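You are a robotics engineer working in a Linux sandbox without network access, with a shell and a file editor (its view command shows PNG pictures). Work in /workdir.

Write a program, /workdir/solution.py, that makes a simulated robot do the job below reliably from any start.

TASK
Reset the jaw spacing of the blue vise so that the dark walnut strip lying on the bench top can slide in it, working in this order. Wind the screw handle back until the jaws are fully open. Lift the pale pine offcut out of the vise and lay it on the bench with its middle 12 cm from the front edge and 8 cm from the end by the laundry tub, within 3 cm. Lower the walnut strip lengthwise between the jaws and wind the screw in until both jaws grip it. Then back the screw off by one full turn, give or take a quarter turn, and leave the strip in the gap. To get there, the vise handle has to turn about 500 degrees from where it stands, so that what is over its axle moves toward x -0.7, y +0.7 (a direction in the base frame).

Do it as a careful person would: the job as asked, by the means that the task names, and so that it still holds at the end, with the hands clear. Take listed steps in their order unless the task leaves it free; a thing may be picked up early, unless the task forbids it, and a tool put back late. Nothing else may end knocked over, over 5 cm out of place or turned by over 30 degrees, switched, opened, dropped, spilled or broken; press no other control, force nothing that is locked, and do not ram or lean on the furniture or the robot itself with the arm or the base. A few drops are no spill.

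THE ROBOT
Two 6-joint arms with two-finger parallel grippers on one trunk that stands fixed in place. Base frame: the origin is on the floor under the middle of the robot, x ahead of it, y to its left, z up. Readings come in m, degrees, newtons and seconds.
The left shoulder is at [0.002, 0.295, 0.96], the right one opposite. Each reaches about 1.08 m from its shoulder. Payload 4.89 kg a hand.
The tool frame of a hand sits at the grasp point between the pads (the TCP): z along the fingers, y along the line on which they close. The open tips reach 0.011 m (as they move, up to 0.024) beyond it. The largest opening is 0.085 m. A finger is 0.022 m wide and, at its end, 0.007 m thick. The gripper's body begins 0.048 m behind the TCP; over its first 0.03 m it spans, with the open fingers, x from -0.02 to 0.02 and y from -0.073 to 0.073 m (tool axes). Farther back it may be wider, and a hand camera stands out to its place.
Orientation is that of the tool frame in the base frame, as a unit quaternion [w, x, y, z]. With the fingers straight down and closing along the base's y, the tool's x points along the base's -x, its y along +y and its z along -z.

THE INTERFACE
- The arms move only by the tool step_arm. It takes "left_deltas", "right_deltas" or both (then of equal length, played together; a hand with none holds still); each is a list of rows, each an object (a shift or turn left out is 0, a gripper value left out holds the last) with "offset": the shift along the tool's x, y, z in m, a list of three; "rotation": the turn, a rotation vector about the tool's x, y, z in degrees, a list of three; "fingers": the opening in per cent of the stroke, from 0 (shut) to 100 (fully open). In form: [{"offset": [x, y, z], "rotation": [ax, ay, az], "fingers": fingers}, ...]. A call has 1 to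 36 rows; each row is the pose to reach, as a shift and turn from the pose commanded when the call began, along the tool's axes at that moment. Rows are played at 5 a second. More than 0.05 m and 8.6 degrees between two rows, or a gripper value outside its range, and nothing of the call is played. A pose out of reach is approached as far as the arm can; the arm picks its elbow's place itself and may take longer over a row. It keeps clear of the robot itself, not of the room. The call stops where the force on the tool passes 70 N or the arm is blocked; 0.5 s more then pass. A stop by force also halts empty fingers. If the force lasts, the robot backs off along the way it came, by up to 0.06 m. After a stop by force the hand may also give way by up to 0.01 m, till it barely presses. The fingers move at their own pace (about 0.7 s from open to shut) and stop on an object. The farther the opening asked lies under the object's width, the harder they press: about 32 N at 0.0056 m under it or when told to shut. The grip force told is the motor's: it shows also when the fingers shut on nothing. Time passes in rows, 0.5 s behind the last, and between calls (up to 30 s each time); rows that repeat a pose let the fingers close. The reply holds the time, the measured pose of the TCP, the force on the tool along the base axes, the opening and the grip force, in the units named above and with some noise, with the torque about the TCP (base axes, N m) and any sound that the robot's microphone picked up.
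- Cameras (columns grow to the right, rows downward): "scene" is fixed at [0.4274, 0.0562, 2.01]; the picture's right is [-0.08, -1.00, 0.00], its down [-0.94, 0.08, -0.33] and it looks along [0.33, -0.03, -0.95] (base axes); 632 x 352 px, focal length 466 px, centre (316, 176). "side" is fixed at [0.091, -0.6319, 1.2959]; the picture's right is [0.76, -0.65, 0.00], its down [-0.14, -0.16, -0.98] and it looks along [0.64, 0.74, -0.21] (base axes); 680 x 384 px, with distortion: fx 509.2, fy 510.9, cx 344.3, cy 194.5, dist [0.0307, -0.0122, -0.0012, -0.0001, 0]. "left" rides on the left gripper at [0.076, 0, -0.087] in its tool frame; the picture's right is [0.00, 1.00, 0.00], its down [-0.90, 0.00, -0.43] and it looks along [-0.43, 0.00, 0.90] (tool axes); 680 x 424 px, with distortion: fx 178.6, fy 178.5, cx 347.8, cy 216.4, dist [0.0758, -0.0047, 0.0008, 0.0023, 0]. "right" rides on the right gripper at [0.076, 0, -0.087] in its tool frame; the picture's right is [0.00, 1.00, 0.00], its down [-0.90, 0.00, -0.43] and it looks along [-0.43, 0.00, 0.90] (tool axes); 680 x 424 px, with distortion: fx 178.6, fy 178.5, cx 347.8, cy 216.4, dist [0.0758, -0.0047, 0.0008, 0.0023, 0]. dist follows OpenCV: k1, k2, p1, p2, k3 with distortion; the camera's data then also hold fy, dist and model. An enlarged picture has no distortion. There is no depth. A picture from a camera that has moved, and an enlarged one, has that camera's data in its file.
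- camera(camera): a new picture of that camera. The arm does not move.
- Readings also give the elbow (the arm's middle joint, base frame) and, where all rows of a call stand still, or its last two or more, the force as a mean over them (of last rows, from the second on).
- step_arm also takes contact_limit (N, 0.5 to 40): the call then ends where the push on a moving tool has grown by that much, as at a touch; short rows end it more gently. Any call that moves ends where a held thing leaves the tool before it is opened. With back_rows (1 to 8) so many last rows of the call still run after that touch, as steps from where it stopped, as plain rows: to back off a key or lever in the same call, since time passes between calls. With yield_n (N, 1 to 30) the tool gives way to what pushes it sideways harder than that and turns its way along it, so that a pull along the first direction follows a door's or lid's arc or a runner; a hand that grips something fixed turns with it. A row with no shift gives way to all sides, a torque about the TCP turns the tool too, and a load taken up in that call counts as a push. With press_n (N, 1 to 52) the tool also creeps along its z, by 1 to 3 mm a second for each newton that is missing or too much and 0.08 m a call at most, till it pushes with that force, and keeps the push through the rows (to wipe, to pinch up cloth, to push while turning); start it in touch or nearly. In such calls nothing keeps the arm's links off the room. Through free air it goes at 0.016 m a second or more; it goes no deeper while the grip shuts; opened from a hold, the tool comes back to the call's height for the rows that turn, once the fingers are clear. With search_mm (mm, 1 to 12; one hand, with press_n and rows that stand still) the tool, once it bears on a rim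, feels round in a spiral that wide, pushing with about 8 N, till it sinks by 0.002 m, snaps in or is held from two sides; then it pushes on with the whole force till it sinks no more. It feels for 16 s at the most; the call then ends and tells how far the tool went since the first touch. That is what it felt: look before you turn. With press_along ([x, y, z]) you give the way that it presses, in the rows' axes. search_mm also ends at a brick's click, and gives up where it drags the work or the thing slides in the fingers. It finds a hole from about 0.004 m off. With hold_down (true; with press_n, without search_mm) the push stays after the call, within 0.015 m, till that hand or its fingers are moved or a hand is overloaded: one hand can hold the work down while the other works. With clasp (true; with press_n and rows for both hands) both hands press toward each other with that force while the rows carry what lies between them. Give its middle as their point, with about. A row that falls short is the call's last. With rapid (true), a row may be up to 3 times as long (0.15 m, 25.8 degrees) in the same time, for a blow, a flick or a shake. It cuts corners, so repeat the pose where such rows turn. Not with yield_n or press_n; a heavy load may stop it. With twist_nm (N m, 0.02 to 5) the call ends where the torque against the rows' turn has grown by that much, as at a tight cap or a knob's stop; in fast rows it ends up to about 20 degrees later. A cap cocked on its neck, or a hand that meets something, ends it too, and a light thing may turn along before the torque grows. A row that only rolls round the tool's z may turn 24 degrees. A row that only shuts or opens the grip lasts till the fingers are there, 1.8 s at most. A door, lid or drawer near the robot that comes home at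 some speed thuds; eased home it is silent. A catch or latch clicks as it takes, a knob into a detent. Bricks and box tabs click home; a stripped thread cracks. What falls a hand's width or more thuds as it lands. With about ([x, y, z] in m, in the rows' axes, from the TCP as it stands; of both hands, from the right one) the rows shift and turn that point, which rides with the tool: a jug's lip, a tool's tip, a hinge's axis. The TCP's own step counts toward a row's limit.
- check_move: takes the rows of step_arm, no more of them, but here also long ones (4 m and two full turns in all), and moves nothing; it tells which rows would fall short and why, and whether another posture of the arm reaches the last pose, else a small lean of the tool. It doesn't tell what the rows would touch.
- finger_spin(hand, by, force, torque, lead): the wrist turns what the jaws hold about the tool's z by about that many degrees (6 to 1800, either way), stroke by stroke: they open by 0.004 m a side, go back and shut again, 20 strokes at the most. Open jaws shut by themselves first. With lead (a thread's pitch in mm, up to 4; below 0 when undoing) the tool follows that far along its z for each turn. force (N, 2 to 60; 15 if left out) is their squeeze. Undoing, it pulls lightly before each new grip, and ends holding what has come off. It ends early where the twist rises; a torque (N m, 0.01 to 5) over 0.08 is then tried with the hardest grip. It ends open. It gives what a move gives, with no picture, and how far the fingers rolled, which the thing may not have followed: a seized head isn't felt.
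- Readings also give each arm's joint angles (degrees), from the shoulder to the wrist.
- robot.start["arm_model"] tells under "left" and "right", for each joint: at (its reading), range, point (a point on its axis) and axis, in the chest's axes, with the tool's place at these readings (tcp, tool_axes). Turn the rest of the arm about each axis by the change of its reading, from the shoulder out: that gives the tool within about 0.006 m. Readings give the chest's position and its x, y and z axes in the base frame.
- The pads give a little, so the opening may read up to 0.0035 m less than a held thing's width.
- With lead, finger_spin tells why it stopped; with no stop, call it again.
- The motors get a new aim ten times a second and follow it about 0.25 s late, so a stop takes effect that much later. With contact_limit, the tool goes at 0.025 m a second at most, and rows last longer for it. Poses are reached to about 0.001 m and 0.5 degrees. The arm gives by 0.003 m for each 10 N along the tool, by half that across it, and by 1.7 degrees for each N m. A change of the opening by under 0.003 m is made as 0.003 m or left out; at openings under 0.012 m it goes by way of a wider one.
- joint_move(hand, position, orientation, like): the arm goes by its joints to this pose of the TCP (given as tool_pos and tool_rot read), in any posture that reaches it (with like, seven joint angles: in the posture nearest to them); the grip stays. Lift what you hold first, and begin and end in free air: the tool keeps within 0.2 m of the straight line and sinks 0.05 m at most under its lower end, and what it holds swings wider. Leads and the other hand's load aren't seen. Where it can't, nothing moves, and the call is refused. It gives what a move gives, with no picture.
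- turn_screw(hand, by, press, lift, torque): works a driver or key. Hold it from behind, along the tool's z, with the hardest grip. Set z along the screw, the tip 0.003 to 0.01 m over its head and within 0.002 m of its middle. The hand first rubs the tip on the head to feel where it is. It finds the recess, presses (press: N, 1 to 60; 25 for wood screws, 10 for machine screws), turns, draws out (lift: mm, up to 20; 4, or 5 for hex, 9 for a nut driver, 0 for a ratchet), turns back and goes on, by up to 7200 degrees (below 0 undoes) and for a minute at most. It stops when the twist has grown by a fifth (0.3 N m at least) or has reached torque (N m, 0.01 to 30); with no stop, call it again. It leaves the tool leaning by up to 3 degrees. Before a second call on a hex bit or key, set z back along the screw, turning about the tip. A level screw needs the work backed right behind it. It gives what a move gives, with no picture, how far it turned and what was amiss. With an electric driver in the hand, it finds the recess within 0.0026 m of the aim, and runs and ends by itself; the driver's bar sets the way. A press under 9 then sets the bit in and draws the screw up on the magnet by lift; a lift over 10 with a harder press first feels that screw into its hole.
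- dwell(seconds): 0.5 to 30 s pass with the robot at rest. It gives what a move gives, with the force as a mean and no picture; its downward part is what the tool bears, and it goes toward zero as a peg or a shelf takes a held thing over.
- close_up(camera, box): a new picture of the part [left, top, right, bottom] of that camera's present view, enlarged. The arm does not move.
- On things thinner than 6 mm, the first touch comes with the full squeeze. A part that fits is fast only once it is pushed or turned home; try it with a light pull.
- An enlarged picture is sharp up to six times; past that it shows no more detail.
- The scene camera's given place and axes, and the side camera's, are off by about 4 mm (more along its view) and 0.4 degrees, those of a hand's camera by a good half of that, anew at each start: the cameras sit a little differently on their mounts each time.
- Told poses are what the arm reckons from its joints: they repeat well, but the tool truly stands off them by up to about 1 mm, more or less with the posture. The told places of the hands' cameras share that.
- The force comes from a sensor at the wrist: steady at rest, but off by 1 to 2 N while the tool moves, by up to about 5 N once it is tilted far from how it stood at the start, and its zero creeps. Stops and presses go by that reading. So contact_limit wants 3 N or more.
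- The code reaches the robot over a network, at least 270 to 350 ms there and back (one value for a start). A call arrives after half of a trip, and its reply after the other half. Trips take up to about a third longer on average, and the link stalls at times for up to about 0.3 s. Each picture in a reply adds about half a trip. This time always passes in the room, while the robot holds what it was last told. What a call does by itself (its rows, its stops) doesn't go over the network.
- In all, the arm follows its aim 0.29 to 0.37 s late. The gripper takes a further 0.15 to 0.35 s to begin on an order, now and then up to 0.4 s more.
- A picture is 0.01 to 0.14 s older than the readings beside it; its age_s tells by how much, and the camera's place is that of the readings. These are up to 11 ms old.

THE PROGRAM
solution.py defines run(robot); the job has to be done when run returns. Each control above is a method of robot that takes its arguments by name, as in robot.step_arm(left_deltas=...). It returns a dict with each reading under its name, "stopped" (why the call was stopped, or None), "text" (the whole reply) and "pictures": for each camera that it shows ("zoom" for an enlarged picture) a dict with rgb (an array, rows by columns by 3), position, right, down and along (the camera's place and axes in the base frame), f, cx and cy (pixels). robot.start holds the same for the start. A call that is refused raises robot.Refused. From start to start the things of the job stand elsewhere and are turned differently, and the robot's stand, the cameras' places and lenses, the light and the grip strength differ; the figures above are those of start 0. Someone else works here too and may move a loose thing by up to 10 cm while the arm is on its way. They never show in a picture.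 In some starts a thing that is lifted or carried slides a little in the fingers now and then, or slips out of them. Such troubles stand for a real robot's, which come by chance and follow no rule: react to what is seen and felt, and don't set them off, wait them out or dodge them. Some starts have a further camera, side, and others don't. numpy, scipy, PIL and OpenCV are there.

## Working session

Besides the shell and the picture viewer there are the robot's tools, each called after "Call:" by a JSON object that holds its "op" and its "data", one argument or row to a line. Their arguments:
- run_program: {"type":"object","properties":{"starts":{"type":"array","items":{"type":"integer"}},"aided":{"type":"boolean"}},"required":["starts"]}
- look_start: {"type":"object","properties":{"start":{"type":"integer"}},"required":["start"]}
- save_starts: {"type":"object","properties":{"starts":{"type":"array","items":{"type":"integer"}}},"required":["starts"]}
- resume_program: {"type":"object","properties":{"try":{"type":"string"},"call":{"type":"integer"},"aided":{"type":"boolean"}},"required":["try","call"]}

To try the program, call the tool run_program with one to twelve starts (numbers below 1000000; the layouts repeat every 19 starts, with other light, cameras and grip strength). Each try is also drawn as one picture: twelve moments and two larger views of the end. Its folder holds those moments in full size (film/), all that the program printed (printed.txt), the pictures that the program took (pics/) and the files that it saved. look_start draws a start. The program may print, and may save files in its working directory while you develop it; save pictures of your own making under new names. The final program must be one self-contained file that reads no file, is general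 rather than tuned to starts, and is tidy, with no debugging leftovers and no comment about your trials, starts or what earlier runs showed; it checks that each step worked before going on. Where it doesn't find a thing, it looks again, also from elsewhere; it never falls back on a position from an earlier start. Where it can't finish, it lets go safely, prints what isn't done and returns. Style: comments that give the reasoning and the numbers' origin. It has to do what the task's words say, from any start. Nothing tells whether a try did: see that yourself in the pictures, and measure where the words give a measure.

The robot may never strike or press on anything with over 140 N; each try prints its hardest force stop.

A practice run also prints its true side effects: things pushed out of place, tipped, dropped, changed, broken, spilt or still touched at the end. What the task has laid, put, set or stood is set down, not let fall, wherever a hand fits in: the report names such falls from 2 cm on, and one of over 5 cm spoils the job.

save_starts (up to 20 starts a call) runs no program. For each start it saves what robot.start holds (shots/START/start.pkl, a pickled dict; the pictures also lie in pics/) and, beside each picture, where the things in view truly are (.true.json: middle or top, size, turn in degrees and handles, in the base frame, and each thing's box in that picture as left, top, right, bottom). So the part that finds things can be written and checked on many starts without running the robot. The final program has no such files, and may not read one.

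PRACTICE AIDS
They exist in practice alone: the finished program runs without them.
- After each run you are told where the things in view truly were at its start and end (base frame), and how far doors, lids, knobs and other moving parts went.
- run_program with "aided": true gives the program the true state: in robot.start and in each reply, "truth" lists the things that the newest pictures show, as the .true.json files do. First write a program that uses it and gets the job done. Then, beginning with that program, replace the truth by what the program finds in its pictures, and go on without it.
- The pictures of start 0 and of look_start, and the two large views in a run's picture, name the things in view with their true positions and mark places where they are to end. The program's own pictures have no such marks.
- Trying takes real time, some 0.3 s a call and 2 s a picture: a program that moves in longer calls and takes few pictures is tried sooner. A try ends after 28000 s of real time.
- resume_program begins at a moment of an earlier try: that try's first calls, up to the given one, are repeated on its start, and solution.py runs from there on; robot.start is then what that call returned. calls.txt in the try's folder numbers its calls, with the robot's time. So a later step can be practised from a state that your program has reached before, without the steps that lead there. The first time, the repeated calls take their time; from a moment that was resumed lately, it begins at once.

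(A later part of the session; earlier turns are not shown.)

```bash
cd /workdir; cat src/20_arm.py src/30_vision.py
```

```text
# ---------------------------------------------------------------- the arms

STROKE = 0.085          # the fingers' largest opening
REACH_SPARE = 0.006     # kept short of a straight elbow, where the arm tracks badly
ROLL_SPARE = 5          # kept short of a joint's end


def hand_spheres(opening):
    """The hand as spheres (x, y, z, radius) in the tool frame, from its data sheet and pictures."""
    tip = 0.024 - 0.013 * (min(opening, 0.04) / STROKE) ** 2     # the tips advance as they shut
    spheres = [(0, 0, -0.075, 0.03), (0.082, 0, -0.099, 0.025), (0.05, 0, -0.105, 0.015),
               (-0.042, 0, -0.09, 0.025)] + [(0, 0, z, 0.04) for z in (-0.11, -0.15, -0.19)]
    for side in (-1, 1):
        pad = side * opening / 2
        spheres += [(x, pad + side * 0.004, z, 0.004) for x in (-0.007, 0.007) for z in (tip - 0.004, 0.004)]
        spheres += [(0, pad + side * 0.011, -0.012, 0.011), (0, pad + side * 0.018, -0.036, 0.016),
                    (0, side * 0.053, -0.065, 0.02)]
    return np.array(spheres)


def hand_hulls(opening):
    """The corners of the convex pieces of the hand that its own camera sees, in the tool frame."""
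    pad, tip = opening / 2, 0.024 - 0.013 * (opening / STROKE) ** 2
    side = [cuboid((-0.012, 0.012), (pad - 0.001, pad + 0.009), (tip - 0.04, tip + 0.001)),
            cuboid((-0.015, 0.015), (pad + 0.002,), (tip - 0.036,))
            + cuboid((-0.015, 0.015), (pad + 0.03,), (tip - 0.05,)) + cuboid((-0.015, 0.015), (0.03, 0.078), (-0.08,)),
            cuboid((-0.02, 0.02), (pad - 0.002, pad + 0.014), (tip - 0.05,)) + cuboid((-0.02, 0.02), (0.006, 0.03), (-0.085,))]
    palm = cuboid((-0.02, 0.02), (-0.02, 0.02), (-0.056, -0.09))
    return [np.multiply(piece, (1, y, 1)) for piece in side for y in (-1, 1)] + [np.array(palm)]


class Arm:
    """One arm: its kinematics, ways through the room, and the calls that move it."""

    def __init__(self, robot, side):
        self.robot, self.side = robot, side
        model = robot.start['arm_model'][side]
        point, axis = np.array(model['point']), np.array(model['axis'])
        self.base = np.array(robot.start['chest position']) + point[0]
        self.sense = axis[0][2]                 # the two arms mirror each other
        self.upper = np.linalg.norm(np.cross(point[3] - point[1], axis[1]))
        self.fore = np.linalg.norm(np.cross(point[4] - point[3], axis[1]))
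        self.offset = (point[5] - point[0]) @ axis[1]
        self.link = abs((point[6] - point[5]) @ axis[5])
        self.hand = abs((model['tcp'] - point[5]) @ axis[6])
        self.range = np.array(model['range'])[[0, 1, 4, 6]]
        self.read(robot.start)
        self.aim = self.pose

    def read(self, reply):
        w, x, y, z = reply[self.side + '_tool_rot']
        self.pose = shift(reply[self.side + '_tool_pos'])
        self.pose[:3, :3] = Rotation.from_quat([x, y, z, w]).as_matrix()
        self.width = reply[self.side + '_width']
        self.roll = reply[self.side + '_joint angles'][-1]
        self.force = np.array(reply[self.side + '_wrist_force'])

    # -- kinematics

    def solve(self, poses):
        """For a stack of poses, with the elbow up: spare reach, last joint, whether all joints are
        in range, and the centres of spheres of 0.055 m that cover wrist and forearm."""
        z = poses[:, :3, 2]
        wrist = poses[:, :3, 3] - self.hand * z - self.base
        radius = np.maximum(np.hypot(wrist[:, 0], wrist[:, 1]), 0.2)
        pan = np.arctan2(wrist[:, 1], wrist[:, 0]) - np.arcsin(self.offset / radius)
        out = np.c_[np.cos(pan), np.sin(pan), 0 * pan]
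        across = np.cross(Z, out)
        link = unit(np.cross(z, across))
        knee = wrist - self.link * link
        ahead, up = (knee * out).sum(1), knee[:, 2]
        span = np.hypot(ahead, up)
        bend = np.arccos(np.clip((span ** 2 - self.upper ** 2 - self.fore ** 2)
                                 / (2 * self.upper * self.fore), -1, 1))
        lift = np.arctan2(ahead, up) - np.arctan2(self.fore * np.sin(bend), self.upper + self.fore * np.cos(bend))
        pitch = lift + bend + np.pi / 2 - np.arctan2((link * out).sum(1), link[:, 2])
        x = poses[:, :3, 0]
        roll = self.sense * np.arctan2((np.cross(x, link) * z).sum(1), -(link * x).sum(1))
        joints = np.degrees(np.c_[self.sense * pan, lift, pitch, roll])
        fits = ((joints > self.range[:, 0] + ROLL_SPARE) & (joints < self.range[:, 1] - ROLL_SPARE)).all(1)
        fits &= np.abs((z * across).sum(1)) < 0.97      # 14 degrees from the wrist's singular line
        elbow = self.upper * (np.sin(lift)[:, None] * out + np.cos(lift)[:, None] * Z)
        fore_end = knee - self.offset * across
        body = [wrist - 0.01 * z, knee - 0.01 * link, (knee + fore_end) / 2]
        body += [fore_end + t * (elbow - fore_end) for t in (0, 0.25, 0.5)]
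        return self.upper + self.fore - span, joints[:, 3], fits, np.stack(body, 1) + self.base

    def with_roll(self, pose, roll):
        """The pose turned about its z until the last joint reads roll."""
        return pose @ turn(Z, self.sense * (roll - self.solve(pose[None])[1][0]))

    def in_reach(self, pose):
        """The pose, drawn toward the shoulder as far as the reach demands."""
        for _ in range(4):
            lack = REACH_SPARE + 0.009 - self.solve(pose[None])[0][0]      # more than any plan's margin
            if lack <= 0:
                break
            pose = shift(unit((self.base - pose[:3, 3]) * [1, 1, 0]) * lack * 1.1) @ pose
        return pose

    def clearance(self, poses, boxes, opening):
        """For each pose, the room between the boxes and the arm; -1 for a pose that it can't take."""
        poses = np.asarray(poses)
        spare, _, fits, body = self.solve(poses)
        spheres = hand_spheres(opening)
        able = fits & (spare >= REACH_SPARE)
        points = np.concatenate([apply(poses[able], spheres[:, :3]), body[able]], axis=1)
        radii = np.r_[spheres[:, 3], np.full(body.shape[1], 0.055)]
        room = np.full(len(poses), -1.0)
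        room[able] = np.min([(box_distance(points, *box) - radii).min(1) for box in boxes], axis=0)
        return room

    def steady(self, way):
        """Whether a way keeps off the last joint's end, where the wrist would have to spin round."""
        return np.abs(np.diff(self.solve(np.array(way))[1])).max(initial=0) < 90

    # -- ways: lists of poses, one for each row

    @staticmethod
    def line(a, b, step=0.02, twist=5):
        offset, spin = between(a, b)
        count = int(max(np.linalg.norm(offset) / step, np.linalg.norm(spin) / twist)) + 1
        return [a @ shift(offset * t) @ turn(spin * t) for t in np.arange(1, count + 1) / count]

    def sweep(self, a, b):
        """A straight way on which the last joint goes evenly from its first to its last angle,
        the long way round if its end lies in the short one."""
        first, last = self.solve(np.array([a, b]))[1]
        axis = np.cross(a[:3, 2], b[:3, 2])
        tilt = np.degrees(np.arctan2(np.linalg.norm(axis), a[:3, 2] @ b[:3, 2]))
        axis = axis / max(np.linalg.norm(axis), 1e-9)
        offset = b[:3, 3] - a[:3, 3]
        for count in itertools.count(int(max(np.linalg.norm(offset) / 0.035, abs(last - first) / 8, tilt / 8)) + 1, 2):
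            way = [a]
            for t in np.arange(1, count + 1) / count:
                pose = turn(axis, tilt * t) @ a
                pose[:3, 3] = a[:3, 3] + offset * t
                way.append(self.with_roll(self.in_reach(pose), first + (last - first) * t))
            steps = [between(p, q) for p, q in zip(way, way[1:])]
            if all(np.linalg.norm(s) < 0.045 and np.linalg.norm(r) < 8.2 for s, r in steps) or count > 150:
                return way[1:]

    def route(self, goal, boxes, opening):
        """A way for the empty hand: straight if that is clear, else up, across and down."""
        start = self.pose
        ends = self.clearance([start, goal], boxes, opening)
        if ends[1] < 0:
            return None
        room = min(0.02, 0.6 * ends[1], 0.6 * ends[0] if ends[0] > 0 else -1)
        for rise in (0, 0.05, 0.1, 0.15, 0.2):
            height = min(start[2, 3], goal[2, 3]) + rise
            stops = [self.in_reach(shift(0, 0, max(height - p[2, 3], 0)) @ p) for p in (start, goal)]
            way = self.sweep(start, stops[0]) + self.sweep(*stops) + self.sweep(stops[1], goal)
            free = self.clearance(way, boxes, opening)
            # A hand that starts in touch with something has four rows to get away from it.
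            if free[4:].min(initial=1) >= (room if room > 0 else min(0.01, 0.6 * ends[1])) and free[:4].min() >= room:
                return way
        return None

    # -- calls

    def play(self, way, opening=None, loaded=False, **options):
        """Run through the poses; returns why the robot stopped early, or None.

        Rows count from the commanded pose. In free air the measured pose stands in for it, which
        also takes out any drift. Under load the two differ by the arm's give, and the command is kept.
        """
        stops, way = [self.aim if loaded else self.pose] + list(way), []
        for a, b in zip(stops, stops[1:]):          # split what is too much for one row
            offset, spin = between(a, b)
            only_rolls = np.abs(np.r_[offset, spin[:2]]).max() < 1e-6
            way += self.line(a, b, 0.048, 23 if only_rolls else 8.4)
        for first in range(0, len(way), 20):        # 20 rows turn by less than 180 degrees
            origin = self.aim if first else stops[0]
            rows = []
            for pose in way[first:first + 20]:
                offset, spin = between(origin, pose)
                rows.append({'offset': offset.tolist(), 'rotation': spin.tolist()})
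                if opening is not None:
                    rows[-1]['fingers'] = 100 * opening / STROKE
            reply = self.robot.step_arm(**{self.side + '_deltas': rows}, **options)
            self.read(reply)
            self.aim = self.pose if reply['stopped'] else way[first:first + 20][-1]
            if reply['stopped']:
                return reply['stopped']
        return None

    def fingers(self, opening):
        self.play([self.aim] * 2, opening, loaded=True)

    def travel(self, goal, boxes, opening):
        """Take the empty hand to goal; False if there is no clear way."""
        way = self.route(goal, boxes, opening)
        if way is None:
            return False
        stop = self.play(way + [goal], opening)
        if stop:
            raise Trouble(f'the {self.side} arm met something on its way ({stop})')
        return True


# ---------------------------------------------------------------- pictures

def ramp(x, zero, one):
    return np.clip((x - zero) / (one - zero), 0, 1)


class Camera:
    """What is learned about one camera: its colour cast, and how it truly sits on its mount
    (a shift and a rotation vector in its own axes, which are right, down and along)."""

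    def __init__(self, shift_error, turn_error):
        self.slack = np.r_[np.multiply([0.7, 0.7, 1.7], shift_error), [0.7 * turn_error] * 3]   # more along the view
        self.mount, self.cast = np.zeros(6), 0.0


class View:
    """One picture, with its camera's place."""

    def __init__(self, picture, camera, arm=None):
        self.camera = camera
        self.rgb = picture['rgb'].astype(np.float32)
        self.told = np.eye(4)
        self.told[:3] = np.transpose([picture[key] for key in ('right', 'down', 'along', 'position')])
        self.focal = np.array([picture['f'], picture.get('fy', picture['f'])])
        self.centre = np.array([picture['cx'], picture['cy']]) - 0.5        # counted from pixel centres
        self.lens = np.array(picture.get('dist', np.zeros(5)), float)
        logs = np.log(cv2.GaussianBlur(self.rgb, (0, 0), 0.7) + 8)          # the 8 tames the grain in the dark
        self.red, self.yellow, self.light = logs[..., 0] - logs[..., 1], logs[..., 1] - logs[..., 2], logs[..., 1]
        self.free = np.ones(self.light.shape, np.float32)                   # 0 where the camera's own hand is
        if arm is not None:
            for corners in hand_hulls(arm.width):
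                outline = cv2.convexHull(self.project(apply(arm.pose, corners), self.told).astype(np.int32))
                cv2.fillConvexPoly(self.free, outline, 0)

    @property
    def pose(self):
        return self.told @ shift(self.camera.mount[:3]) @ turn(self.camera.mount[3:])

    def project(self, points, pose=None):
        pose = self.pose if pose is None else pose
        local = (points - pose[:3, 3]) @ pose[:3, :3]
        depth = np.maximum(local[..., 2], 1e-3)
        x, y = local[..., 0] / depth, local[..., 1] / depth
        k1, k2, p1, p2, k3 = self.lens
        r2 = np.minimum(x * x + y * y, 8)       # far outside the picture the polynomial would fold back
        scale = 1 + r2 * (k1 + r2 * (k2 + r2 * k3)) + 2 * np.clip(p1 * y + p2 * x, -0.05, 0.05)
        return np.clip(np.stack([x * scale + p2 * r2, y * scale + p1 * r2], -1), -20, 20) * self.focal + self.centre

    def on_plane(self, pixels, height):
        """The points at these heights that the pixels show."""
        matrix = np.array([[self.focal[0], 0, self.centre[0]], [0, self.focal[1], self.centre[1]], [0, 0, 1]])
        flat = cv2.undistortPoints(np.asarray(pixels, float)[:, None], matrix, self.lens)[:, 0]
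        pose = self.pose
        rays = np.c_[flat, np.ones(len(flat))] @ pose[:3, :3].T
        return pose[:3, 3] + rays * ((height - pose[2, 3]) / np.minimum(rays[:, 2], -0.05))[:, None]

    @staticmethod
    def sample(image, pixels):
        """The image's values at a two-dimensional array of pixels; 0 outside it."""
        return cv2.remap(image, pixels.astype(np.float32), None, cv2.INTER_LINEAR)

    def hue(self):
        """Tells the three woods apart in light, shade and gloss alike: the bench has red and yellow
        as 0.72 to 1 and so reads 0, walnut reads about +0.12 and pine -0.09."""
        return self.red - 0.72 * self.yellow - self.camera.cast

    def colour(self, name):
        """How much each pixel has that colour, from 0 to 1."""
        if name == 'blue':
            share = ramp(-self.red - self.yellow, 0.12, 0.45)
        elif name == 'black':
            darker = np.percentile(self.light, 90) - self.light     # the exposure differs between cameras
            share = ramp(darker, 0.55, 0.85) * ramp(np.abs(self.red + self.yellow), 0.4, 0.2)
        elif name == 'pine':
            share = ramp(self.hue(), -0.02, -0.07) * ramp(self.yellow, 0.15, 0.25)
        elif name == 'walnut':      # red and orange paint lie beyond it
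            share = (ramp(self.hue(), 0.03, 0.09) * ramp(self.hue(), 0.35, 0.25)
                     * ramp(self.yellow, 0.05, 0.12) * ramp(self.yellow, 0.65, 0.55))
        else:                       # any wood
            share = ramp(self.yellow, 0.16, 0.28) * ramp(self.yellow, 0.7, 0.6) * ramp(self.hue(), 0.35, 0.25)
        return share.astype(np.float32)

    def votes(self, name):
        """+1 where a pixel has the colour and -1 where it hasn't. The hand says nothing. What is not
        wood says little against a block, which may go on behind the vise or an arm."""
        against = 0.3 + 0.7 * self.colour('wood') if name in ('pine', 'walnut') else 1
        return ((1 + against) * self.colour(name) - against) * self.free

    def cover(self, votes, poses, solid):
        """For each of many poses, the sum of the votes of all pixels that the solid would cover."""
        pose = self.pose
        eye = np.einsum('nji,nj->ni', poses[:, :3, :3], pose[:3, 3] - poses[:, :3, 3])
        rays = eye[:, None] - solid.skin
        pixels = np.maximum((rays * solid.patches).sum(-1), 0) / (rays ** 2).sum(-1) ** 1.5 * self.focal.prod()
        return (pixels * self.sample(votes, self.project(apply(poses, solid.skin), pose))).sum(1)

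    def filled(self, part, screens):
        """How many pixels of a part should be in sight, and how many of those have its colour."""
        pose, solid = part
        eye, points = self.pose[:3, 3], apply(pose, solid.skin)
        far = np.linalg.norm(points - eye, axis=1)
        area = np.maximum(((eye - points) * (solid.patches @ pose[:3, :3].T)).sum(1), 0) / far ** 3 * self.focal.prod()
        pixels = self.project(points)[None]
        area *= self.sample(self.free, pixels)[0] * (first_hit(eye, points, screens)[0] > far - 0.003)
        return area.sum(), area @ self.sample(self.colour(solid.colour), pixels)[0]

    def marks(self, parts, screens, reach):
        """Looks for the outline of the parts, within reach of where they should be.

        Parts and screens are (pose, solid); screens only hide. Points on the parts' edges count where
        one side shows one of the colours and the other doesn't. Across each of them the picture is
        searched for the sharpest step at which that colour ends the right way round. Returns each
        point's part, its place in the part, the direction across, how far along that direction the step
        lies (pixels), and a weight.
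        """
        eye = self.pose[:3, 3]
        part = np.concatenate([np.full(len(solid.edge), i) for i, (_, solid) in enumerate(parts)])
        local = np.concatenate([solid.edge for _, solid in parts])
        points = np.concatenate([apply(pose, solid.edge) for pose, solid in parts])
        along = np.concatenate([solid.tangent @ pose[:3, :3].T for pose, solid in parts])
        aside = np.cross(along, unit(points - eye))
        far = np.linalg.norm(points - eye, axis=1)
        sides = [first_hit(eye, points + s * 1e-4 * aside, list(parts) + list(screens)) for s in (-1, 1)]
        seen = (np.minimum(sides[0][0], sides[1][0]) > far - 0.003) & (np.linalg.norm(aside, axis=1) > 0.3)
        pixel = self.project(points)
        tangent = unit(self.project(points + 1e-4 * along) - pixel + 1e-9)
        across = tangent[:, ::-1] * [1, -1]
        across *= np.sign(((self.project(points + 1e-4 * aside) - pixel) * across).sum(1))[:, None]
        seen &= self.sample(self.free, pixel[:, None] + across[:, None] * [[-2], [0], [2]]).min(1) > 0.9
        found = []
        for name in sorted({solid.colour for _, solid in parts} - {None}):
            inner = (sides[0][1] == name).astype(int) - (sides[1][1] == name)
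            use = np.flatnonzero(seen & (inner != 0))
            seen[use] = False
            if len(use):
                outward = across[use] * inner[use, None]
                span = np.clip(reach * self.focal[0] / far[use], 1.5, 25)
                step, weight = self.steps(name, pixel[use], outward, span)
                found.append((part[use], local[use], outward, (outward * pixel[use]).sum(1) + step, weight))
        if not found:
            return part[:0], local[:0], across[:0], far[:0], far[:0]
        return [np.concatenate(column) for column in zip(*found)]

    def steps(self, name, pixel, outward, span):
        offsets = np.arange(-np.ceil(span.max()) - 2, np.ceil(span.max()) + 2.1, 0.5)
        line = pixel[:, None] + offsets[:, None] * outward[:, None]
        beside = outward[:, None, ::-1] * [1, -1]
        rgb, colour = (np.mean([self.sample(image, line + k * beside) for k in (-1, 0, 1)], axis=0)
                       for image in (self.rgb, self.colour(name)))
        slope = np.linalg.norm(rgb[:, 5:-3] - rgb[:, 3:-5], axis=-1)
        ending = ramp(colour[:, :-8] - colour[:, 8:], 0, 0.5) * self.sample(self.free, line)[:, 8:]
        offsets = offsets[4:-4]
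        left, middle, right = slope[:, :-2], slope[:, 1:-1], slope[:, 2:]
        peak = (middle >= left) & (middle > right)
        # Sharpness counts little past 15 grey levels a pixel, or any highlight would outshine the outline.
        strength = peak * ending[:, 1:-1] * middle / (middle + 15)
        best = np.argmax(strength * np.exp(-0.7 * (offsets[1:-1] / span[:, None]) ** 2)
                         * (np.abs(offsets[1:-1]) <= span[:, None]), axis=1)
        left, middle, right, strength = (a[np.arange(len(best)), best] for a in (left, middle, right, strength))
        vertex = 0.25 * (left - right) / np.minimum(left + right - 2 * middle, -1e-6)
        step = offsets[1:-1][best] + np.clip(vertex, -0.25, 0.25)
        return step, ramp(strength, 0.05, 0.3) * (np.abs(step) <= span + 0.25)


def first_hit(eye, points, parts):
    """How far the rays from eye through the points go before they meet a part, and its colour."""
    rays = unit(points - eye)
    depth, colour = np.full(len(rays), np.inf), np.full(len(rays), None)
    for pose, solid in parts:
        normals = solid.planes[:, :3] @ pose[:3, :3].T
        height = normals @ (eye - pose[:3, 3]) + solid.planes[:, 3]
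        rate = rays @ normals.T
        meet = -height / np.where(np.abs(rate) < 1e-12, 1e-12, rate)
        enter = np.where(rate < 0, meet, 0).max(1)
        nearer = (enter < np.where(rate >= 0, meet, np.inf).min(1)) & (enter < depth)
        depth[nearer], colour[nearer] = enter[nearer], solid.colour
    return depth, colour


def search(score, seeds, spread, rounds=12):
    """The parameters with the highest score: the best tenth of a crowd is scattered anew, ever less."""
    random = np.random.default_rng(0)
    crowd = np.asarray(seeds, float)
    for k in range(rounds):
        elite = crowd[np.argsort(-score(crowd))[:60]]
        crowd = np.repeat(elite, 10, axis=0)
        crowd[1:] += random.normal(size=crowd[1:].shape) * np.multiply(spread, 0.8 ** k)
    scores = score(crowd)
    return crowd[np.argmax(scores)], scores.max()


def fit(views, model, slack, reaches, screens=(), cameras=()):
    """Moves a model until its outline lies on the pictures' edges.

    model(x) gives the parts for the corrections x, and slack is how large these are likely to be.
    The mounts of the cameras given are corrected as well. Returns x and the share of the outline
    that was found within a pixel and a half.
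    """
    count = len(slack)
    slack = np.maximum(np.concatenate([slack] + [camera.slack for camera in cameras]), 1e-7)
    x = np.concatenate([np.zeros(count)] + [camera.mount for camera in cameras])

    def misses(x):
        for i, camera in enumerate(cameras):
            camera.mount = x[count + 6 * i:count + 6 * i + 6]
        poses = np.array([pose for pose, _ in model(x[:count])])
        return np.concatenate([(view.project(apply(poses[part], local[:, None])[:, 0]) * across).sum(1) - step
                               for view, (part, local, across, step, _) in zip(views, marks)])

    for reach in reaches:
        marks = [view.marks(model(x[:count]), screens, reach) for view in views]
        found = np.concatenate([mark[4] for mark in marks])
        # Neighbouring marks share their errors, so a picture counts as 40 independent ones at most.
        weight = np.concatenate([mark[4] * 40 / max(len(mark[4]), 40) for mark in marks])
        for scale in np.array([4, 2, 1, 1]) * max(0.6, reach / 0.004):      # pixels; larger misses fade out
            miss = misses(x)
            slope = np.transpose([misses(x + 0.01 * step) - miss for step in np.diag(slack)]) / 0.01
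            trust = weight / (1 + (miss / scale) ** 2) ** 2
            normal = slope.T @ (slope * trust[:, None]) + np.eye(len(x))
            x = x - slack * np.linalg.solve(normal, slope.T @ (trust * miss) + x / slack)
        agreed = (np.abs(misses(x)) < 1.5) & (found > 0.3)
    return x[:count], agreed.sum() / max(len(agreed), 20)
```

```bash
cd /workdir; cat src/35_eyes.py
```

```text
class Eyes:
    """Finds the vise, its bench and the wood in the cameras' pictures."""
    CONVINCING = 0.5        # of a block's outline and colour; chance likenesses stay under it

    def __init__(self, robot, arms, blocks):
        self.robot, self.arms, self.blocks = robot, {arm.side: arm for arm in arms}, blocks
        # The mounts' errors are those of the data sheet.
        self.cameras = {'scene': Camera(0.004, 0.4), 'left': Camera(0.0022, 0.22), 'right': Camera(0.0022, 0.22)}
        self.vise = None
        self.log = []
        self.random = np.random.default_rng(0)

    def look(self, name):
        view = View(self.robot.camera(camera=name)['pictures'][name], self.cameras[name], self.arms.get(name))
        if self.vise:
            self.balance(view)
        return view

    def balance(self, view):
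        """Take the camera's colour cast from the bench top, if it is seen from above."""
        points = self.vise.bench_points(np.arange(-0.24, 0.25, 0.01), np.arange(0, 0.36, 0.01))
        pixels = view.project(points)
        bare = view.sample(view.colour('wood') * view.free, pixels) > 0.9
        bare &= unit(view.pose[:3, 3] - points)[..., 2] > 0.35
        if bare.sum() > 300:
            view.camera.cast += float(np.median(view.sample(view.hue(), pixels)[bare]))

    def screens(self, without=None):
        return [(block.pose, block.solid()) for block in self.blocks if block is not without and block.pose is not None]

    def spots(self, view, colour, height, count):
        """Random points, at these heights, that show the colour."""
        rows, columns = np.nonzero(view.colour(colour) * view.free > 0.6)
        if not len(rows):
            return np.zeros((0, 3))
        return view.on_plane(self.random.choice(np.c_[columns, rows], count), height)

    # -- the vise and the bench

    def find_vise(self, view, pine):
        """The vise, roughly, from afar: the place in reach where pine lies between two blue jaw tops."""
        spots = self.spots(view, 'blue', self.random.uniform(0.75, 1.25, 12000), 12000)
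        for arm in self.arms.values():
            spots = spots[np.linalg.norm(spots - arm.base, axis=1) < 1.15]
        if not len(spots):
            return False
        seeds = np.c_[spots - Vise.TOP * Z, self.random.uniform(-180, 180, spots.shape) * Z]
        gap = pine.size[1] + 0.002
        seat = shift(0, -gap / 2, Vise.FLOOR + pine.size[2] / 2)
        top = Solid('blue', cuboid((-0.053, 0.053), (-0.013, 0.013), (Vise.TOP - 0.003, Vise.TOP)))
        parts = [(seat, pine.solid()), (shift(0, 0.02, 0), top), (shift(0, -gap - 0.02, 0), top)]
        votes = {colour: view.votes(colour) for colour in ('pine', 'blue')}

        def score(x):       # the weakest of the three counts extra: walls have pine, the robot has blue
            pixels = np.array([view.cover(votes[solid.colour], moves(x) @ pose, solid) for pose, solid in parts])
            return np.where(x[:, 2] < 1.2, pixels.sum(0) + 3 * pixels.min(0), -np.inf)

        frame = moves([search(score, seeds, (0.015, 0.015, 0.04, 0, 0, 12))[0]])[0]
        if frame[:2, 1] @ frame[:2, 3] < 0:     # the tops look alike either way round; the handle faces the robot
            frame = frame @ shift(0, -gap, 0) @ turn(Z, 180)
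        # Colour tells the distance only to a tenth, so the outline is tried from several.
        tries = []
        for farther in (-0.03, 0, 0.04, 0.08, 0.12):
            self.vise = Vise(shift(farther * (frame[:3, 3] - view.pose[:3, 3])) @ frame)
            self.vise.gap, pine.pose = gap, self.vise.frame @ seat
            self.balance(view)
            tries.append((self.measure_vise([view], pine, (0.015, 0.012, 0.01, 0.006)), self.vise, pine.pose))
        share, self.vise, pine.pose = max(tries, key=lambda item: item[0])
        self.log.append([round(t[0], 2) for t in tries])
        if share < 0.45:        # a right fit finds 0.6 or more
            self.vise, pine.pose, view.camera.cast = None, None, 0.0
        return self.vise is not None

    def find_knob(self, views):
        """Set the handle's angle to where the knob is seen, within half a turn of where it was."""
        vise = self.vise
        changes = np.arange(-180, 180, 3)
        poses = vise.frame @ shift(0, -vise.gap, 0) @ moves([(0, 0, 0, 0, -vise.angle - by, 0) for by in changes])
        black = sum(view.cover(view.colour('black') * view.free, poses, vise.KNOB) for view in views)
        share = black / np.maximum(sum(view.cover(view.free, poses, vise.KNOB) for view in views), 100)
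        found = np.max(share) > 0.4     # gloss leaves three quarters of the knob black; shadows come to a fifth
        if found:
            vise.turned_to(vise.angle + changes[np.argmax(share)])
        return found

    def measure_vise(self, views, pine, reaches, calibrate=False):
        """Lay the outline of the vise, and of the pine on its slide, on the pictures; returns the share
        of it that was found. Hand views rolled half a turn apart see a camera's mounting error with
        opposite signs, so with calibrate the same fit also tells how the cameras sit."""
        vise, solid = self.vise, pine.solid()
        seat = vise.local(pine.pose)

        def model(x):
            parts = vise.parts(x[:6])
            return parts + [(parts[0][0] @ seat @ shift(x[6], x[7], 0) @ turn(Z, x[8]), solid)]

        cameras = [c for c in self.cameras.values() if calibrate and any(view.camera is c for view in views)]
        x, share = fit(views, model, (0.02, 0.02, 0.03, 5, 0.005, 5, 0.02, 0.003, 1), reaches, cameras=cameras)
        pine.pose = model(x)[-1][0]
        vise.correct(x[:6])
        return share

    def bench_edge(self, views, points, places):
        """Of the places that the rows of points stand for, the one where wood ends; None if that
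        isn't in sight. Only a camera over the bench has the floor, not the bench's side, beyond it."""
        votes = np.zeros(len(places))
        for view in views:
            clear = first_hit(view.pose[:3, 3], points.reshape(-1, 3), self.vise.parts() + self.screens())[0]
            votes += (view.sample(view.votes('wood'), view.project(points))
                      * np.isinf(clear).reshape(points.shape[:2])).mean(1)
        total = np.cumsum(votes)
        edge = int(np.argmax(total))
        # At least 4 mm worth of rows must show wood before the edge, and floor behind it.
        seen = min(total[edge] - total[max(edge - 20, 0)], total[edge] - total[edge:edge + 20].min()) > 4
        return places[edge] if seen else None

    def find_bench(self, views):
        """The front edge, and the end by the tub, which is the left one for someone at the vise."""
        vise = self.vise
        ys, xs = np.arange(0, -0.2, -0.001), np.arange(-0.09, -0.6, -0.001)
        front = self.bench_edge(views, vise.bench_points(np.arange(-0.2, 0.2, 0.005), ys), ys)
        end = self.bench_edge(views, vise.bench_points(xs, np.arange(0, 0.12, 0.004)).swapaxes(0, 1), xs)
        if front is None or end is None:
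            return False
        vise.front, vise.end = front, end
        return True

    def find_clutter(self, view):
        """Boxes round whatever else lies on the bench. Hand tools are under 15 mm thick."""
        vise, cell = self.vise, 0.004
        corner = np.array([vise.end + 0.01, vise.front + 0.01])
        points = vise.bench_points(np.arange(corner[0], 0.22, cell), np.arange(corner[1], 0.45, cell))
        hidden = np.isfinite(first_hit(view.pose[:3, 3], points.reshape(-1, 3), vise.parts() + self.screens())[0])
        hidden = cv2.dilate(hidden.reshape(points.shape[:2]).astype(np.uint8), np.ones((5, 5)))
        pixels = view.project(points)
        tint = view.sample(np.dstack([view.red, view.yellow]), pixels)
        bare = (hidden == 0) & (view.sample(view.free, pixels) > 0.99)
        # The bench's grain and stains stay within 0.09 of its usual tint, and steel lies 0.2 off.
        other = bare & (np.linalg.norm(tint - np.median(tint[bare], axis=0), axis=-1) > 0.13)
        other = cv2.morphologyEx(other.astype(np.uint8), cv2.MORPH_OPEN, np.ones((2, 2)))       # specks of paint
        vise.clutter = []
        for contour in cv2.findContours(other, cv2.RETR_EXTERNAL, cv2.CHAIN_APPROX_SIMPLE)[0]:
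            centre, size, angle = cv2.minAreaRect(contour)
            if max(size) * cell > 0.02:
                pose = vise.frame @ shift(*(corner + np.multiply(centre, cell)), vise.BENCH) @ turn(Z, angle)
                vise.clutter.append((pose, np.r_[np.add(size, 1) * cell / 2, 0.015]))

    # -- the wood

    def lay_on(self, view, block, solid, place, slack, reaches, blotch=0):
        """Lay a block's outline on a picture; place(move) is its pose after a small move. Returns that
        pose and how convincing it is, from 0 to 1: by the outline found and by the colour within.
        What would be in sight of it has to account for the blotch, in pixels, that led to it."""
        screens = self.vise.parts() + self.screens(block)
        x, share = fit([view], lambda x: [(place(moves([x])[0]), solid)], slack, reaches, screens)
        pose = place(moves([x])[0])
        area, coloured = view.filled((pose, solid), screens)
        return pose, share * coloured / max(area, blotch, 200)

    def match(self, view, block, solid, seeds, spread, low, high):
        """The pose, in the span from low to high in the vise's frame, that best explains the block's
        colour, and how convincing it is. spread tells which ways the block may move."""
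        frame, votes = self.vise.frame, view.votes(block.colour)

        def inside(x):
            # Close to the lens a few patches of skin would outvote everything else.
            off = np.linalg.norm(apply(frame, x[:, :3]) - view.pose[:3, 3], axis=1) > 0.12
            return off & ((x[:, :3] >= low) & (x[:, :3] <= high)).all(1)

        def score(x):
            poses = frame @ moves(x)
            # A slight pull toward the last known place settles what the picture leaves open.
            pull = 0 if block.pose is None else np.linalg.norm(poses[:, :3, 3] - block.pose[:3, 3], axis=1)
            return np.where(inside(x), view.cover(votes, poses, solid) * (1 - 0.5 * np.minimum(pull, 0.1)), -np.inf)

        seeds = seeds[inside(seeds)][:1500]
        best, pixels = search(score, seeds, spread) if len(seeds) else (None, 0)
        if pixels < 100:
            return None, 0.0
        rough = frame @ moves([best])[0]
        return self.lay_on(view, block, solid, lambda move: rough @ move, np.multiply(spread, 0.5),
                           (0.008, 0.004, 0.003), 0.9 * pixels)

    def find(self, block, view, askew=False):
        """Look for the block lying flat on the bench, the slide or the jaws; with askew, any way up."""
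        vise, count = self.vise, 8000
        # What it may lie on: the height, the span of its middle, and how far it can be turned there.
        supports = [(vise.BENCH, (vise.end, vise.front), (0.5, 0.5), 90),
                    (vise.FLOOR, (-0.06, 0.016 - vise.gap), (0.06, -0.016), 0),
                    (vise.TOP, (-0.07, -0.04 - vise.gap), (0.07, 0.045), 90)]
        if block.pose is not None:      # where it was last, it most likely still is
            supports.sort(key=lambda support: abs(support[0] + block.size[2] / 2 - vise.local(block.pose)[2, 3]))
        rolls = (0,) if block.size[1] == block.size[2] else (0, 90)
        guesses = [(roll, floor + block.size[2 - roll // 90] / 2, low, high, (0, 0, yaw))
                   for roll in rolls for floor, low, high, yaw in supports]
        if askew:
            guesses.append((0, 0.03, (vise.end, vise.front - 0.08), (0.5, 0.5), (45, 30, 90)))
        best, sure = None, self.CONVINCING
        for roll, height, low, high, turns in guesses:
            lying, free = Block(block.name, block.colour, block.size[[0, 2, 1]] if roll else block.size), any(turns[:2])
            heights = height + free * self.random.uniform(-0.08, 0.08, count)
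            spots = self.spots(view, block.colour, vise.frame[2, 3] + heights, count)
            seeds = np.c_[apply(np.linalg.inv(vise.frame), spots), self.random.uniform(-1, 1, spots.shape) * turns]
            seeds[:, 2] = heights[:len(seeds)]
            spread = (0.015, 0.015, 0.015 * free, 12 * free, 12 * free, 8 if turns[2] else 0.2)
            pose, quality = self.match(view, block, lying.solid(), seeds, spread,
                                       low + (vise.BENCH + 0.012,), high + (0.15,))
            self.log.append((roll, round(height, 3), round(quality, 2)))
            if quality - 0.1 * free > sure:     # more freedom always fits a little better
                best, sure = pose @ turn(X, -roll), quality
            if sure > 0.7:
                break
        if best is not None:
            block.settle(best)
        return best is not None

    def find_slip(self, block, view, tool, held):
        """The slide and the droop of the block since it was held so; None if it can't be made out."""
        solid = block.solid(0.002)
        slips = np.array(list(itertools.product(np.arange(0, 0.045, 0.006), (0, 5, 10, 16, 24, 33, 44, 56, 70))))
        poses = np.array([tool @ slipped(held, *slip) for slip in slips])
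        # Setting the block down mends too little droop but not too much, so doubt goes to less.
        likely = 0.85 ** (np.sqrt(slips[:, 0] / 0.02) + np.sqrt(slips[:, 1] / 4))
        # An end that hides behind the hand spoils no outline, so the colour covered counts too.
        covered = view.cover(view.votes(block.colour), poses, solid)
        quality = np.zeros(len(slips))
        for i in np.flatnonzero(covered > 0.7 * covered.max()):
            quality[i] = self.lay_on(view, block, solid, lambda move: poses[i] @ move,
                                     (0.002, 0.001, 0.002, 0, 0.5, 0.3), (0.004, 0.002))[1]
        best = np.argmax(likely * covered * quality)
        self.log.append(('slip', round(quality[0], 2), round(quality[best], 2), int((quality > 0).sum())))
        return slips[best] if quality[best] > self.CONVINCING else None
```

```bash
cd /workdir; cat src/40_crank.py src/50_plan.py
```

```text
# ---------------------------------------------------------------- the crank

class Crank:
    """The right hand at the vise's handle.

    The knob is fast on its bar and would roll out of a hand that only circles. So the hand rolls
    along with it and closes along the knob's path: one pad pushes, and a small error in the
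    circle only lets the knob creep across the pads. At the wrist's end the hand takes a new grip.
    """
    OPEN = 0.045            # 14 mm of room on each side of the 17 mm knob
    DEPTH = 0.010           # TCP past the knob's end: the tips then stay 15 mm off the bar
    ROLL_END = 166          # the last joint ends at 175 degrees
    ARC = 64                # a call's turn; in a longer one the running force swings far enough to stop it
    STOP_FORCE = 12         # the screw runs at about 6 N

    def __init__(self, arm, vise):
        self.arm, self.vise, self.flip = arm, vise, 0

    def pose(self, angle, back=0.0):
        vise = self.vise
        out = vise.gap + (angle - vise.angle) / 360 * vise.PITCH + vise.KNOB_END - self.DEPTH + back
        return vise.frame @ turn(Y, -angle) @ shift(vise.CRANK, -out, 0) @ turn(X, -90) @ turn(Z, self.flip)

    def room(self, way):
        """How far the wrist can follow the knob in that direction (+1 opens, -1 shuts)."""
        roll = self.arm.solve(self.pose(self.vise.angle)[None])[1][0]
        return self.ROLL_END + way * self.arm.sense * roll if abs(roll) < self.ROLL_END + 3 else 0

    def choose_grip(self, way):
        rooms = []
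        for self.flip in (0, 180):
            rooms.append(self.room(way))
        self.flip = 180 * int(np.argmax(rooms))

    def follow(self):
        """The gripped knob is where the pads are."""
        x, _, z = self.vise.local(self.arm.pose)[:3, 3]
        self.vise.turned_to(self.vise.angle + wrap(np.degrees(np.arctan2(z, x)) - self.vise.angle))

    def holding(self):
        return 0.013 < self.arm.width < 0.022

    def take(self, way, boxes):
        self.choose_grip(way)
        at_knob = self.pose(self.vise.angle)
        if not self.arm.travel(self.pose(self.vise.angle, back=0.06), boxes, self.OPEN):
            raise Trouble('the right hand has no clear way to the handle')
        if self.arm.play(self.arm.line(self.arm.pose, at_knob, 0.005), contact_limit=4):
            return False
        self.arm.fingers(0)
        return self.holding()

    def regrip(self, way):
        arm, before = self.arm, self.flip
        arm.fingers(self.OPEN)
        here = self.pose(self.vise.angle)
        arm.play([here])
        self.choose_grip(way)
        if self.flip != before:
            # Half a turn toward the middle of the joint's range, in rows that only roll.
            arm.play([arm.pose @ turn(Z, -arm.sense * np.sign(arm.roll) * 179 * k / 8) for k in range(1, 9)])
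            arm.play([self.pose(self.vise.angle)])
        arm.fingers(0)

    def release(self):
        self.arm.fingers(self.OPEN)
        self.arm.play(self.arm.line(self.arm.pose, self.arm.pose @ shift(0, 0, -0.07)))

    def arc(self, by, row=8, **options):
        start = self.vise.angle
        count = int(np.ceil(abs(by) / row))
        stop = self.arm.play([self.pose(start + by * k / count) for k in range(1, count + 1)], loaded=True, **options)
        self.follow()
        return stop

    def blocked(self, way):
        """Lead the knob by 7 degrees, which the arm's give turns into about 17 N, or 1 N m.

        A free screw follows to within 3 degrees; at a stop it stays, and is now hand-tight.
        """
        before = self.vise.angle
        self.arc(7 * way, row=1.5)
        stuck = self.holding() and way * (self.vise.angle - before) < 2
        self.arm.play([self.pose(self.vise.angle)], loaded=True)
        return stuck

    def wind(self, goal):
        """Turn the gripped knob to the angle goal. Returns 'there', 'blocked' or 'lost'."""
        way = np.sign(goal - self.vise.angle)
        for _ in range(60):
            left = way * (goal - self.vise.angle)
            if not self.holding():
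                return 'lost'
            if left < 5:
                return 'there'
            if self.room(way) < 25:
                self.regrip(way)
                continue
            # 8 degrees of the wrist's range are kept for trying a stop.
            if self.arc(way * min(left, self.ARC, self.room(way) - 8), contact_limit=self.STOP_FORCE):
                if self.holding() and self.blocked(way):
                    return 'blocked'
        return 'lost'


# ---------------------------------------------------------------- planning for the left hand

class Planner:
    """Finds grips and ways for the wood.

    The jaws hide the middle of a block in the vise, so there it is held by one end. The bench lies
    at the edge of the arm's reach, so the hand has to lean outward; it leans along the block, which
    keeps the pads flat on its sides.

    margin is asked for on top of the least room and reach. A plan made with a margin still holds
    without it when the next look shows things a little differently.
    """
    SIDE_ROOM = 0.012       # between each open pad and the wood
    TIGHT = 0.002           # least room at a grip, where all places are freshly measured
    LOOSE = 0.018           # least room under way,
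    DROOP = 6               # even if the block turns this far in the pads between two looks

    def __init__(self, arm, vise, blocks, margin):
        self.arm, self.vise, self.blocks, self.margin = arm, vise, blocks, margin

    def boxes(self, without=None):
        """Everything solid, the bench first."""
        others = [block.box() for block in self.blocks if block is not without and block.pose is not None]
        return self.vise.boxes() + self.vise.clutter + others

    def opening(self, block):
        return min(block.size[1] + 2 * self.SIDE_ROOM, STROKE)

    def room(self, poses, block, opening):
        """The hand's room at each pose, less the margin. The bench top is left out of that as long as
        the hand is clear of it, since the fingertips come near it at every grip."""
        bench, *rest = self.boxes(block)
        poses = np.asarray(poses)
        room = np.full(len(poses), -1.0)
        able = self.arm.solve(poses)[0] >= REACH_SPARE + self.margin
        able[able] = self.arm.clearance(poses[able], [bench], opening) >= min(self.margin, 0) + 0.002
        room[able] = self.arm.clearance(poses[able], rest, opening) - self.margin
        return room

    def load_room(self, poses, block, held, droop=0):
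        outline = np.concatenate([apply(drooped(held, angle), block.outline()) for angle in {0, droop}])
        points = apply(np.asarray(poses), outline)
        return np.min([box_distance(points, *box).min(1) for box in self.boxes(block)], axis=0)

    def passable(self, way, block, opening, room):
        return self.room(way, block, opening).min() >= room and self.arm.steady(way)

    @staticmethod
    def holds(block):
        """The tool poses in the block's frame that are worth trying, and how good each is by itself.

        A hold nearer the middle has less to bear against the block's weight, a deeper one has more
        of the pads on it, and an upright hand has more lean left to make up for a slip.
        """
        length, _, height = block.size
        # The TCP stays 28 mm or more over the block's foot, so that the tips miss what it lies on.
        depths = [depth for depth in (0.022, 0.015, 0.009, 0.004) if height - depth > 0.028]
        # The hand's body has to miss the block too, and so do the links that swing in behind the pads.
        spheres = [sphere for sphere in hand_spheres(0) if sphere[1] == 0]
        spheres = np.array(spheres + [(x, 0, z, 0) for x in np.linspace(-0.02, 0.02, 9) for z in (-0.028, -0.04)])
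        poses, worth = [], []
        for inset, lean, ahead in itertools.product((0.014, 0.02, 0.028, 0.036, 0.055, 0.075, 0.1, 0.125, 0.15),
                                                    range(10, 66, 5), (False, True)):
            for depth in depths:
                hold = shift(inset - length / 2, 0, height / 2 - depth) @ leaning(lean, ahead)
                if (box_distance(apply(hold, spheres[:, :3]), np.eye(4), block.size / 2) > spheres[:, 3]).all():
                    arm = min(inset, length - inset)
                    poses += [hold, turn(Z, 180) @ hold]
                    worth += [0.3 * min(arm, 0.036) + 0.02 * arm + 0.4 * depth - 2e-5 * lean] * 2
                    break
        return np.array(poses), np.array(worth)

    def ease(self, tools, block, opening):
        """How well the hand fits at each pose: room and spare reach, up to what is ample."""
        room = self.room(tools, block, opening)
        ease = np.minimum(room, 0.01) + 0.3 * np.minimum(self.arm.solve(tools)[0], 0.03)
        return np.where(room >= self.TIGHT, ease, -np.inf)

    def over(self, grip):
        """The pose from which a grip is looked at and gone to."""
        return self.arm.in_reach(shift(0, 0, 0.07) @ grip @ shift(0, 0, -0.03))

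    def near(self, grip):
        """The last pose on the way to a grip at which the tips are still above the wood."""
        return self.arm.in_reach(shift(0, 0, 0.045) @ grip @ shift(0, 0, -0.005))

    def can_descend(self, block, grip):
        way = self.arm.line(self.over(grip), self.near(grip)) + self.arm.line(self.near(grip), grip, 0.008)
        return self.passable([self.over(grip)] + way, block, self.opening(block), self.TIGHT)

    def raised(self, tool, rise):
        """The way straight up, bent toward the shoulder where the reach runs out."""
        return [self.arm.in_reach(p) for p in self.arm.line(tool, shift(0, 0, rise) @ tool, 0.015)]

    def carry(self, block, tool, held, goal):
        """The way that takes a block, held at the pose held in the tool frame, from the tool pose to
        straight over its goal, as low as is clear: (way up, way across), or None."""
        arm, width = self.arm, block.size[1]
        end = goal @ np.linalg.inv(held)
        if self.room([end], block, self.opening(block))[0] < self.TIGHT:        # room to let go
            return None
        # The block goes down straight from where it is clear of whatever stands beside its goal.
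        shaft = np.array([shift(0, 0, rise) @ end for rise in np.arange(0.005, 0.22, 0.01)])
        hand, load = self.room(shaft, block, width), self.load_room(shaft, block, held)
        clear = np.minimum(hand, self.load_room(shaft, block, held, self.DROOP)) >= self.LOOSE + 0.002
        top = np.argmax(clear)
        if not clear[top] or min(hand[:top].min(), load[:top].min()) < 0 or not arm.steady(shaft[:top + 1]):
            return None
        above = shaft[top]
        for height in np.arange(above[2, 3], above[2, 3] + 0.18, 0.015):
            up = self.raised(tool, max(height - tool[2, 3], 0))
            down = self.raised(above, max(up[-1][2, 3] - above[2, 3], 0))[::-1]
            across = [arm.in_reach(p) for p in arm.line(up[-1], down[0])] + down[1:] + [above]
            # The way up starts in touch, so it only must not go deeper into anything.
            start = min(self.load_room([tool], block, held)[0], 0) - 0.002
            if (self.passable(up + across, block, width, min(self.room([tool], block, width)[0], 0))
                    and self.load_room(up, block, held).min() >= start
                    and min(self.room(across, block, width).min(),
                            self.load_room(across, block, held, self.DROOP).min()) >= self.LOOSE):
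                return up, across
        return None

    def delivery(self, block, tool, held, goals):
        """The first goal that the held block can be taken to, either end first, and the way there."""
        for goal in goals:
            for end in (goal, goal @ turn(Z, 180)):
                way = self.carry(block, tool, held, end)
                if way:
                    return end, way
        return None

    def transfer(self, block, pose, goals):
        """The best grip that takes the block from pose to one of the goals, and that goal; or None."""
        holds, worth = self.holds(block)
        opening = self.opening(block)
        worth = worth + self.ease(pose @ holds, block, opening)
        marks = [(0, 0, 0), (0.076, 0, -0.087)]     # TCP and camera
        for miss in block.missed:                   # what failed once is better tried another way
            worth -= 0.01 * (np.abs(apply(pose @ holds, marks) - apply(miss, marks)).max((1, 2)) < 0.02)
        holds, worth = holds[worth > -1], worth[worth > -1]
        if not len(holds):
            return None
        ends = [goal @ turn(Z, half) for goal in goals for half in (0, 180)]
        table = np.array([worth + self.ease(end @ holds, block, opening) for end in ends])
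        table -= 0.001 * (np.arange(len(ends)) // 2)[:, None]       # goals come in the order of preference
        rolls = np.array([self.arm.solve(p @ holds)[1] for p in [pose] + ends])
        table[np.abs(rolls[1:] - rolls[0]) > 180] = -np.inf         # the last joint's end lies between
        for best in np.argsort(-table, axis=None)[:24]:
            i, j = np.unravel_index(best, table.shape)
            grip = pose @ holds[j]
            if (table[i, j] > -1 and self.can_descend(block, grip)
                    and self.carry(block, grip, np.linalg.inv(holds[j]), ends[i])):
                return grip, ends[i]
        return None

    def lying(self, block, x, y, angle):
        """The block's pose on the bench at a place and heading in the vise's frame."""
        return self.vise.frame @ shift(x, y, self.vise.BENCH + block.size[2] / 2) @ turn(Z, angle)

    def has_room(self, block, pose, room):
        """Whether the block could lie there: on the bench and that far from everything else."""
        points = apply(pose, block.outline())
        x, y, _ = apply(np.linalg.inv(self.vise.frame), points).T
        if x.min() < self.vise.end - 0.02 or y.min() < self.vise.front - 0.02:      # an end may stand over
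            return False
        return all(box_distance(points, *box).min() >= room for box in self.boxes(block)[1:])

    def waysides(self, block, pose):
        """Free places on the bench, those nearest to a pose first."""
        local = self.vise.local(pose)
        steps = np.arange(-0.18, 0.181, 0.03)
        moves = sorted(itertools.product(steps, steps, range(-75, 91, 15)),
                       key=lambda m: np.hypot(m[0], m[1]) + abs(m[2]) * 0.001)
        for dx, dy, twist in moves:
            place = self.lying(block, local[0, 3] + dx, local[1, 3] + dy, heading(local) + twist)
            if self.has_room(block, place, 0.02):
                yield place

    def relay(self, block, pose, goals):
        """Where no one grip suits both ends: a grip, and a wayside at which to change it; or None."""
        if self.ease(pose @ self.holds(block)[0], block, self.opening(block)).max() < -1:
            return None
        # The block comes to lie at the wayside only about as meant, hence the wider margin.
        later = Planner(self.arm, self.vise, self.blocks, self.margin + 0.004)
        useful = (place for place in self.waysides(block, pose) if later.transfer(block, place, goals))
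        for place in itertools.islice(useful, 40):
            found = self.transfer(block, pose, [place])
            if found:
                return found
        return None

    def swing(self, block, pose, goals):
        """For a block that lies across the arm's line too far out for any grip: the least turn that
        brings it in reach. The shut fingertips press on one end and draw it in, while the other end
        stays about where it is. Returns the tool's poses, or None."""
        length, _, height = block.size
        options = []
        for end, way_round in itertools.product((0, 180), (1, -1)):
            frame = pose @ turn(Z, end)                     # its +x end is the one that is moved
            pivot = frame @ shift(-0.55 * length, 0, 0)     # friction at the tips puts it past the end
            spot = apply(frame, [[length / 2 - 0.02, 0, height / 2]])
            swings = [pivot @ turn(Z, way_round * by) @ np.linalg.inv(pivot) for by in np.arange(0, 80, 2.5)]
            free = list(itertools.takewhile(lambda s: self.has_room(block, s @ frame, 0.004), swings[3:]))
            options += [(count, swings, spot) for count in range(7, len(free) + 2, 2)]
        for onward in (self.transfer, self.relay):
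            for count, swings, spot in sorted(options, key=lambda option: option[0]):
                way = self.pressing(block, apply(np.array(swings[:count]), spot)[:, 0])
                # Tried 5 degrees short, since the turn only comes out about as meant.
                if way and onward(block, swings[count - 3] @ pose, goals):
                    return way
        return None

    def pressing(self, block, path):
        """Tool poses, all turned alike, that keep the shut tips on a path of points; or None."""
        out = path[0] - self.arm.base
        for lean, skew, ahead in itertools.product(range(30, 66, 5), (-10, -20, 0, 10), (True, False)):
            # What touches is the tips' lower edge: 24 mm past the TCP and half a finger's width aside.
            hand = (turn(Z, np.degrees(np.arctan2(out[1], out[0])) + skew) @ leaning(lean, ahead)
                    @ shift(0.011 if ahead else -0.011, 0, -0.024))
            way = [shift(point) @ hand for point in path]
            if self.passable(way, block, 0, self.TIGHT) and self.passable(
                    [self.over(way[0]), way[0], way[-1], self.over(way[-1])], block, 0, self.TIGHT):
                return way
        return None
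```

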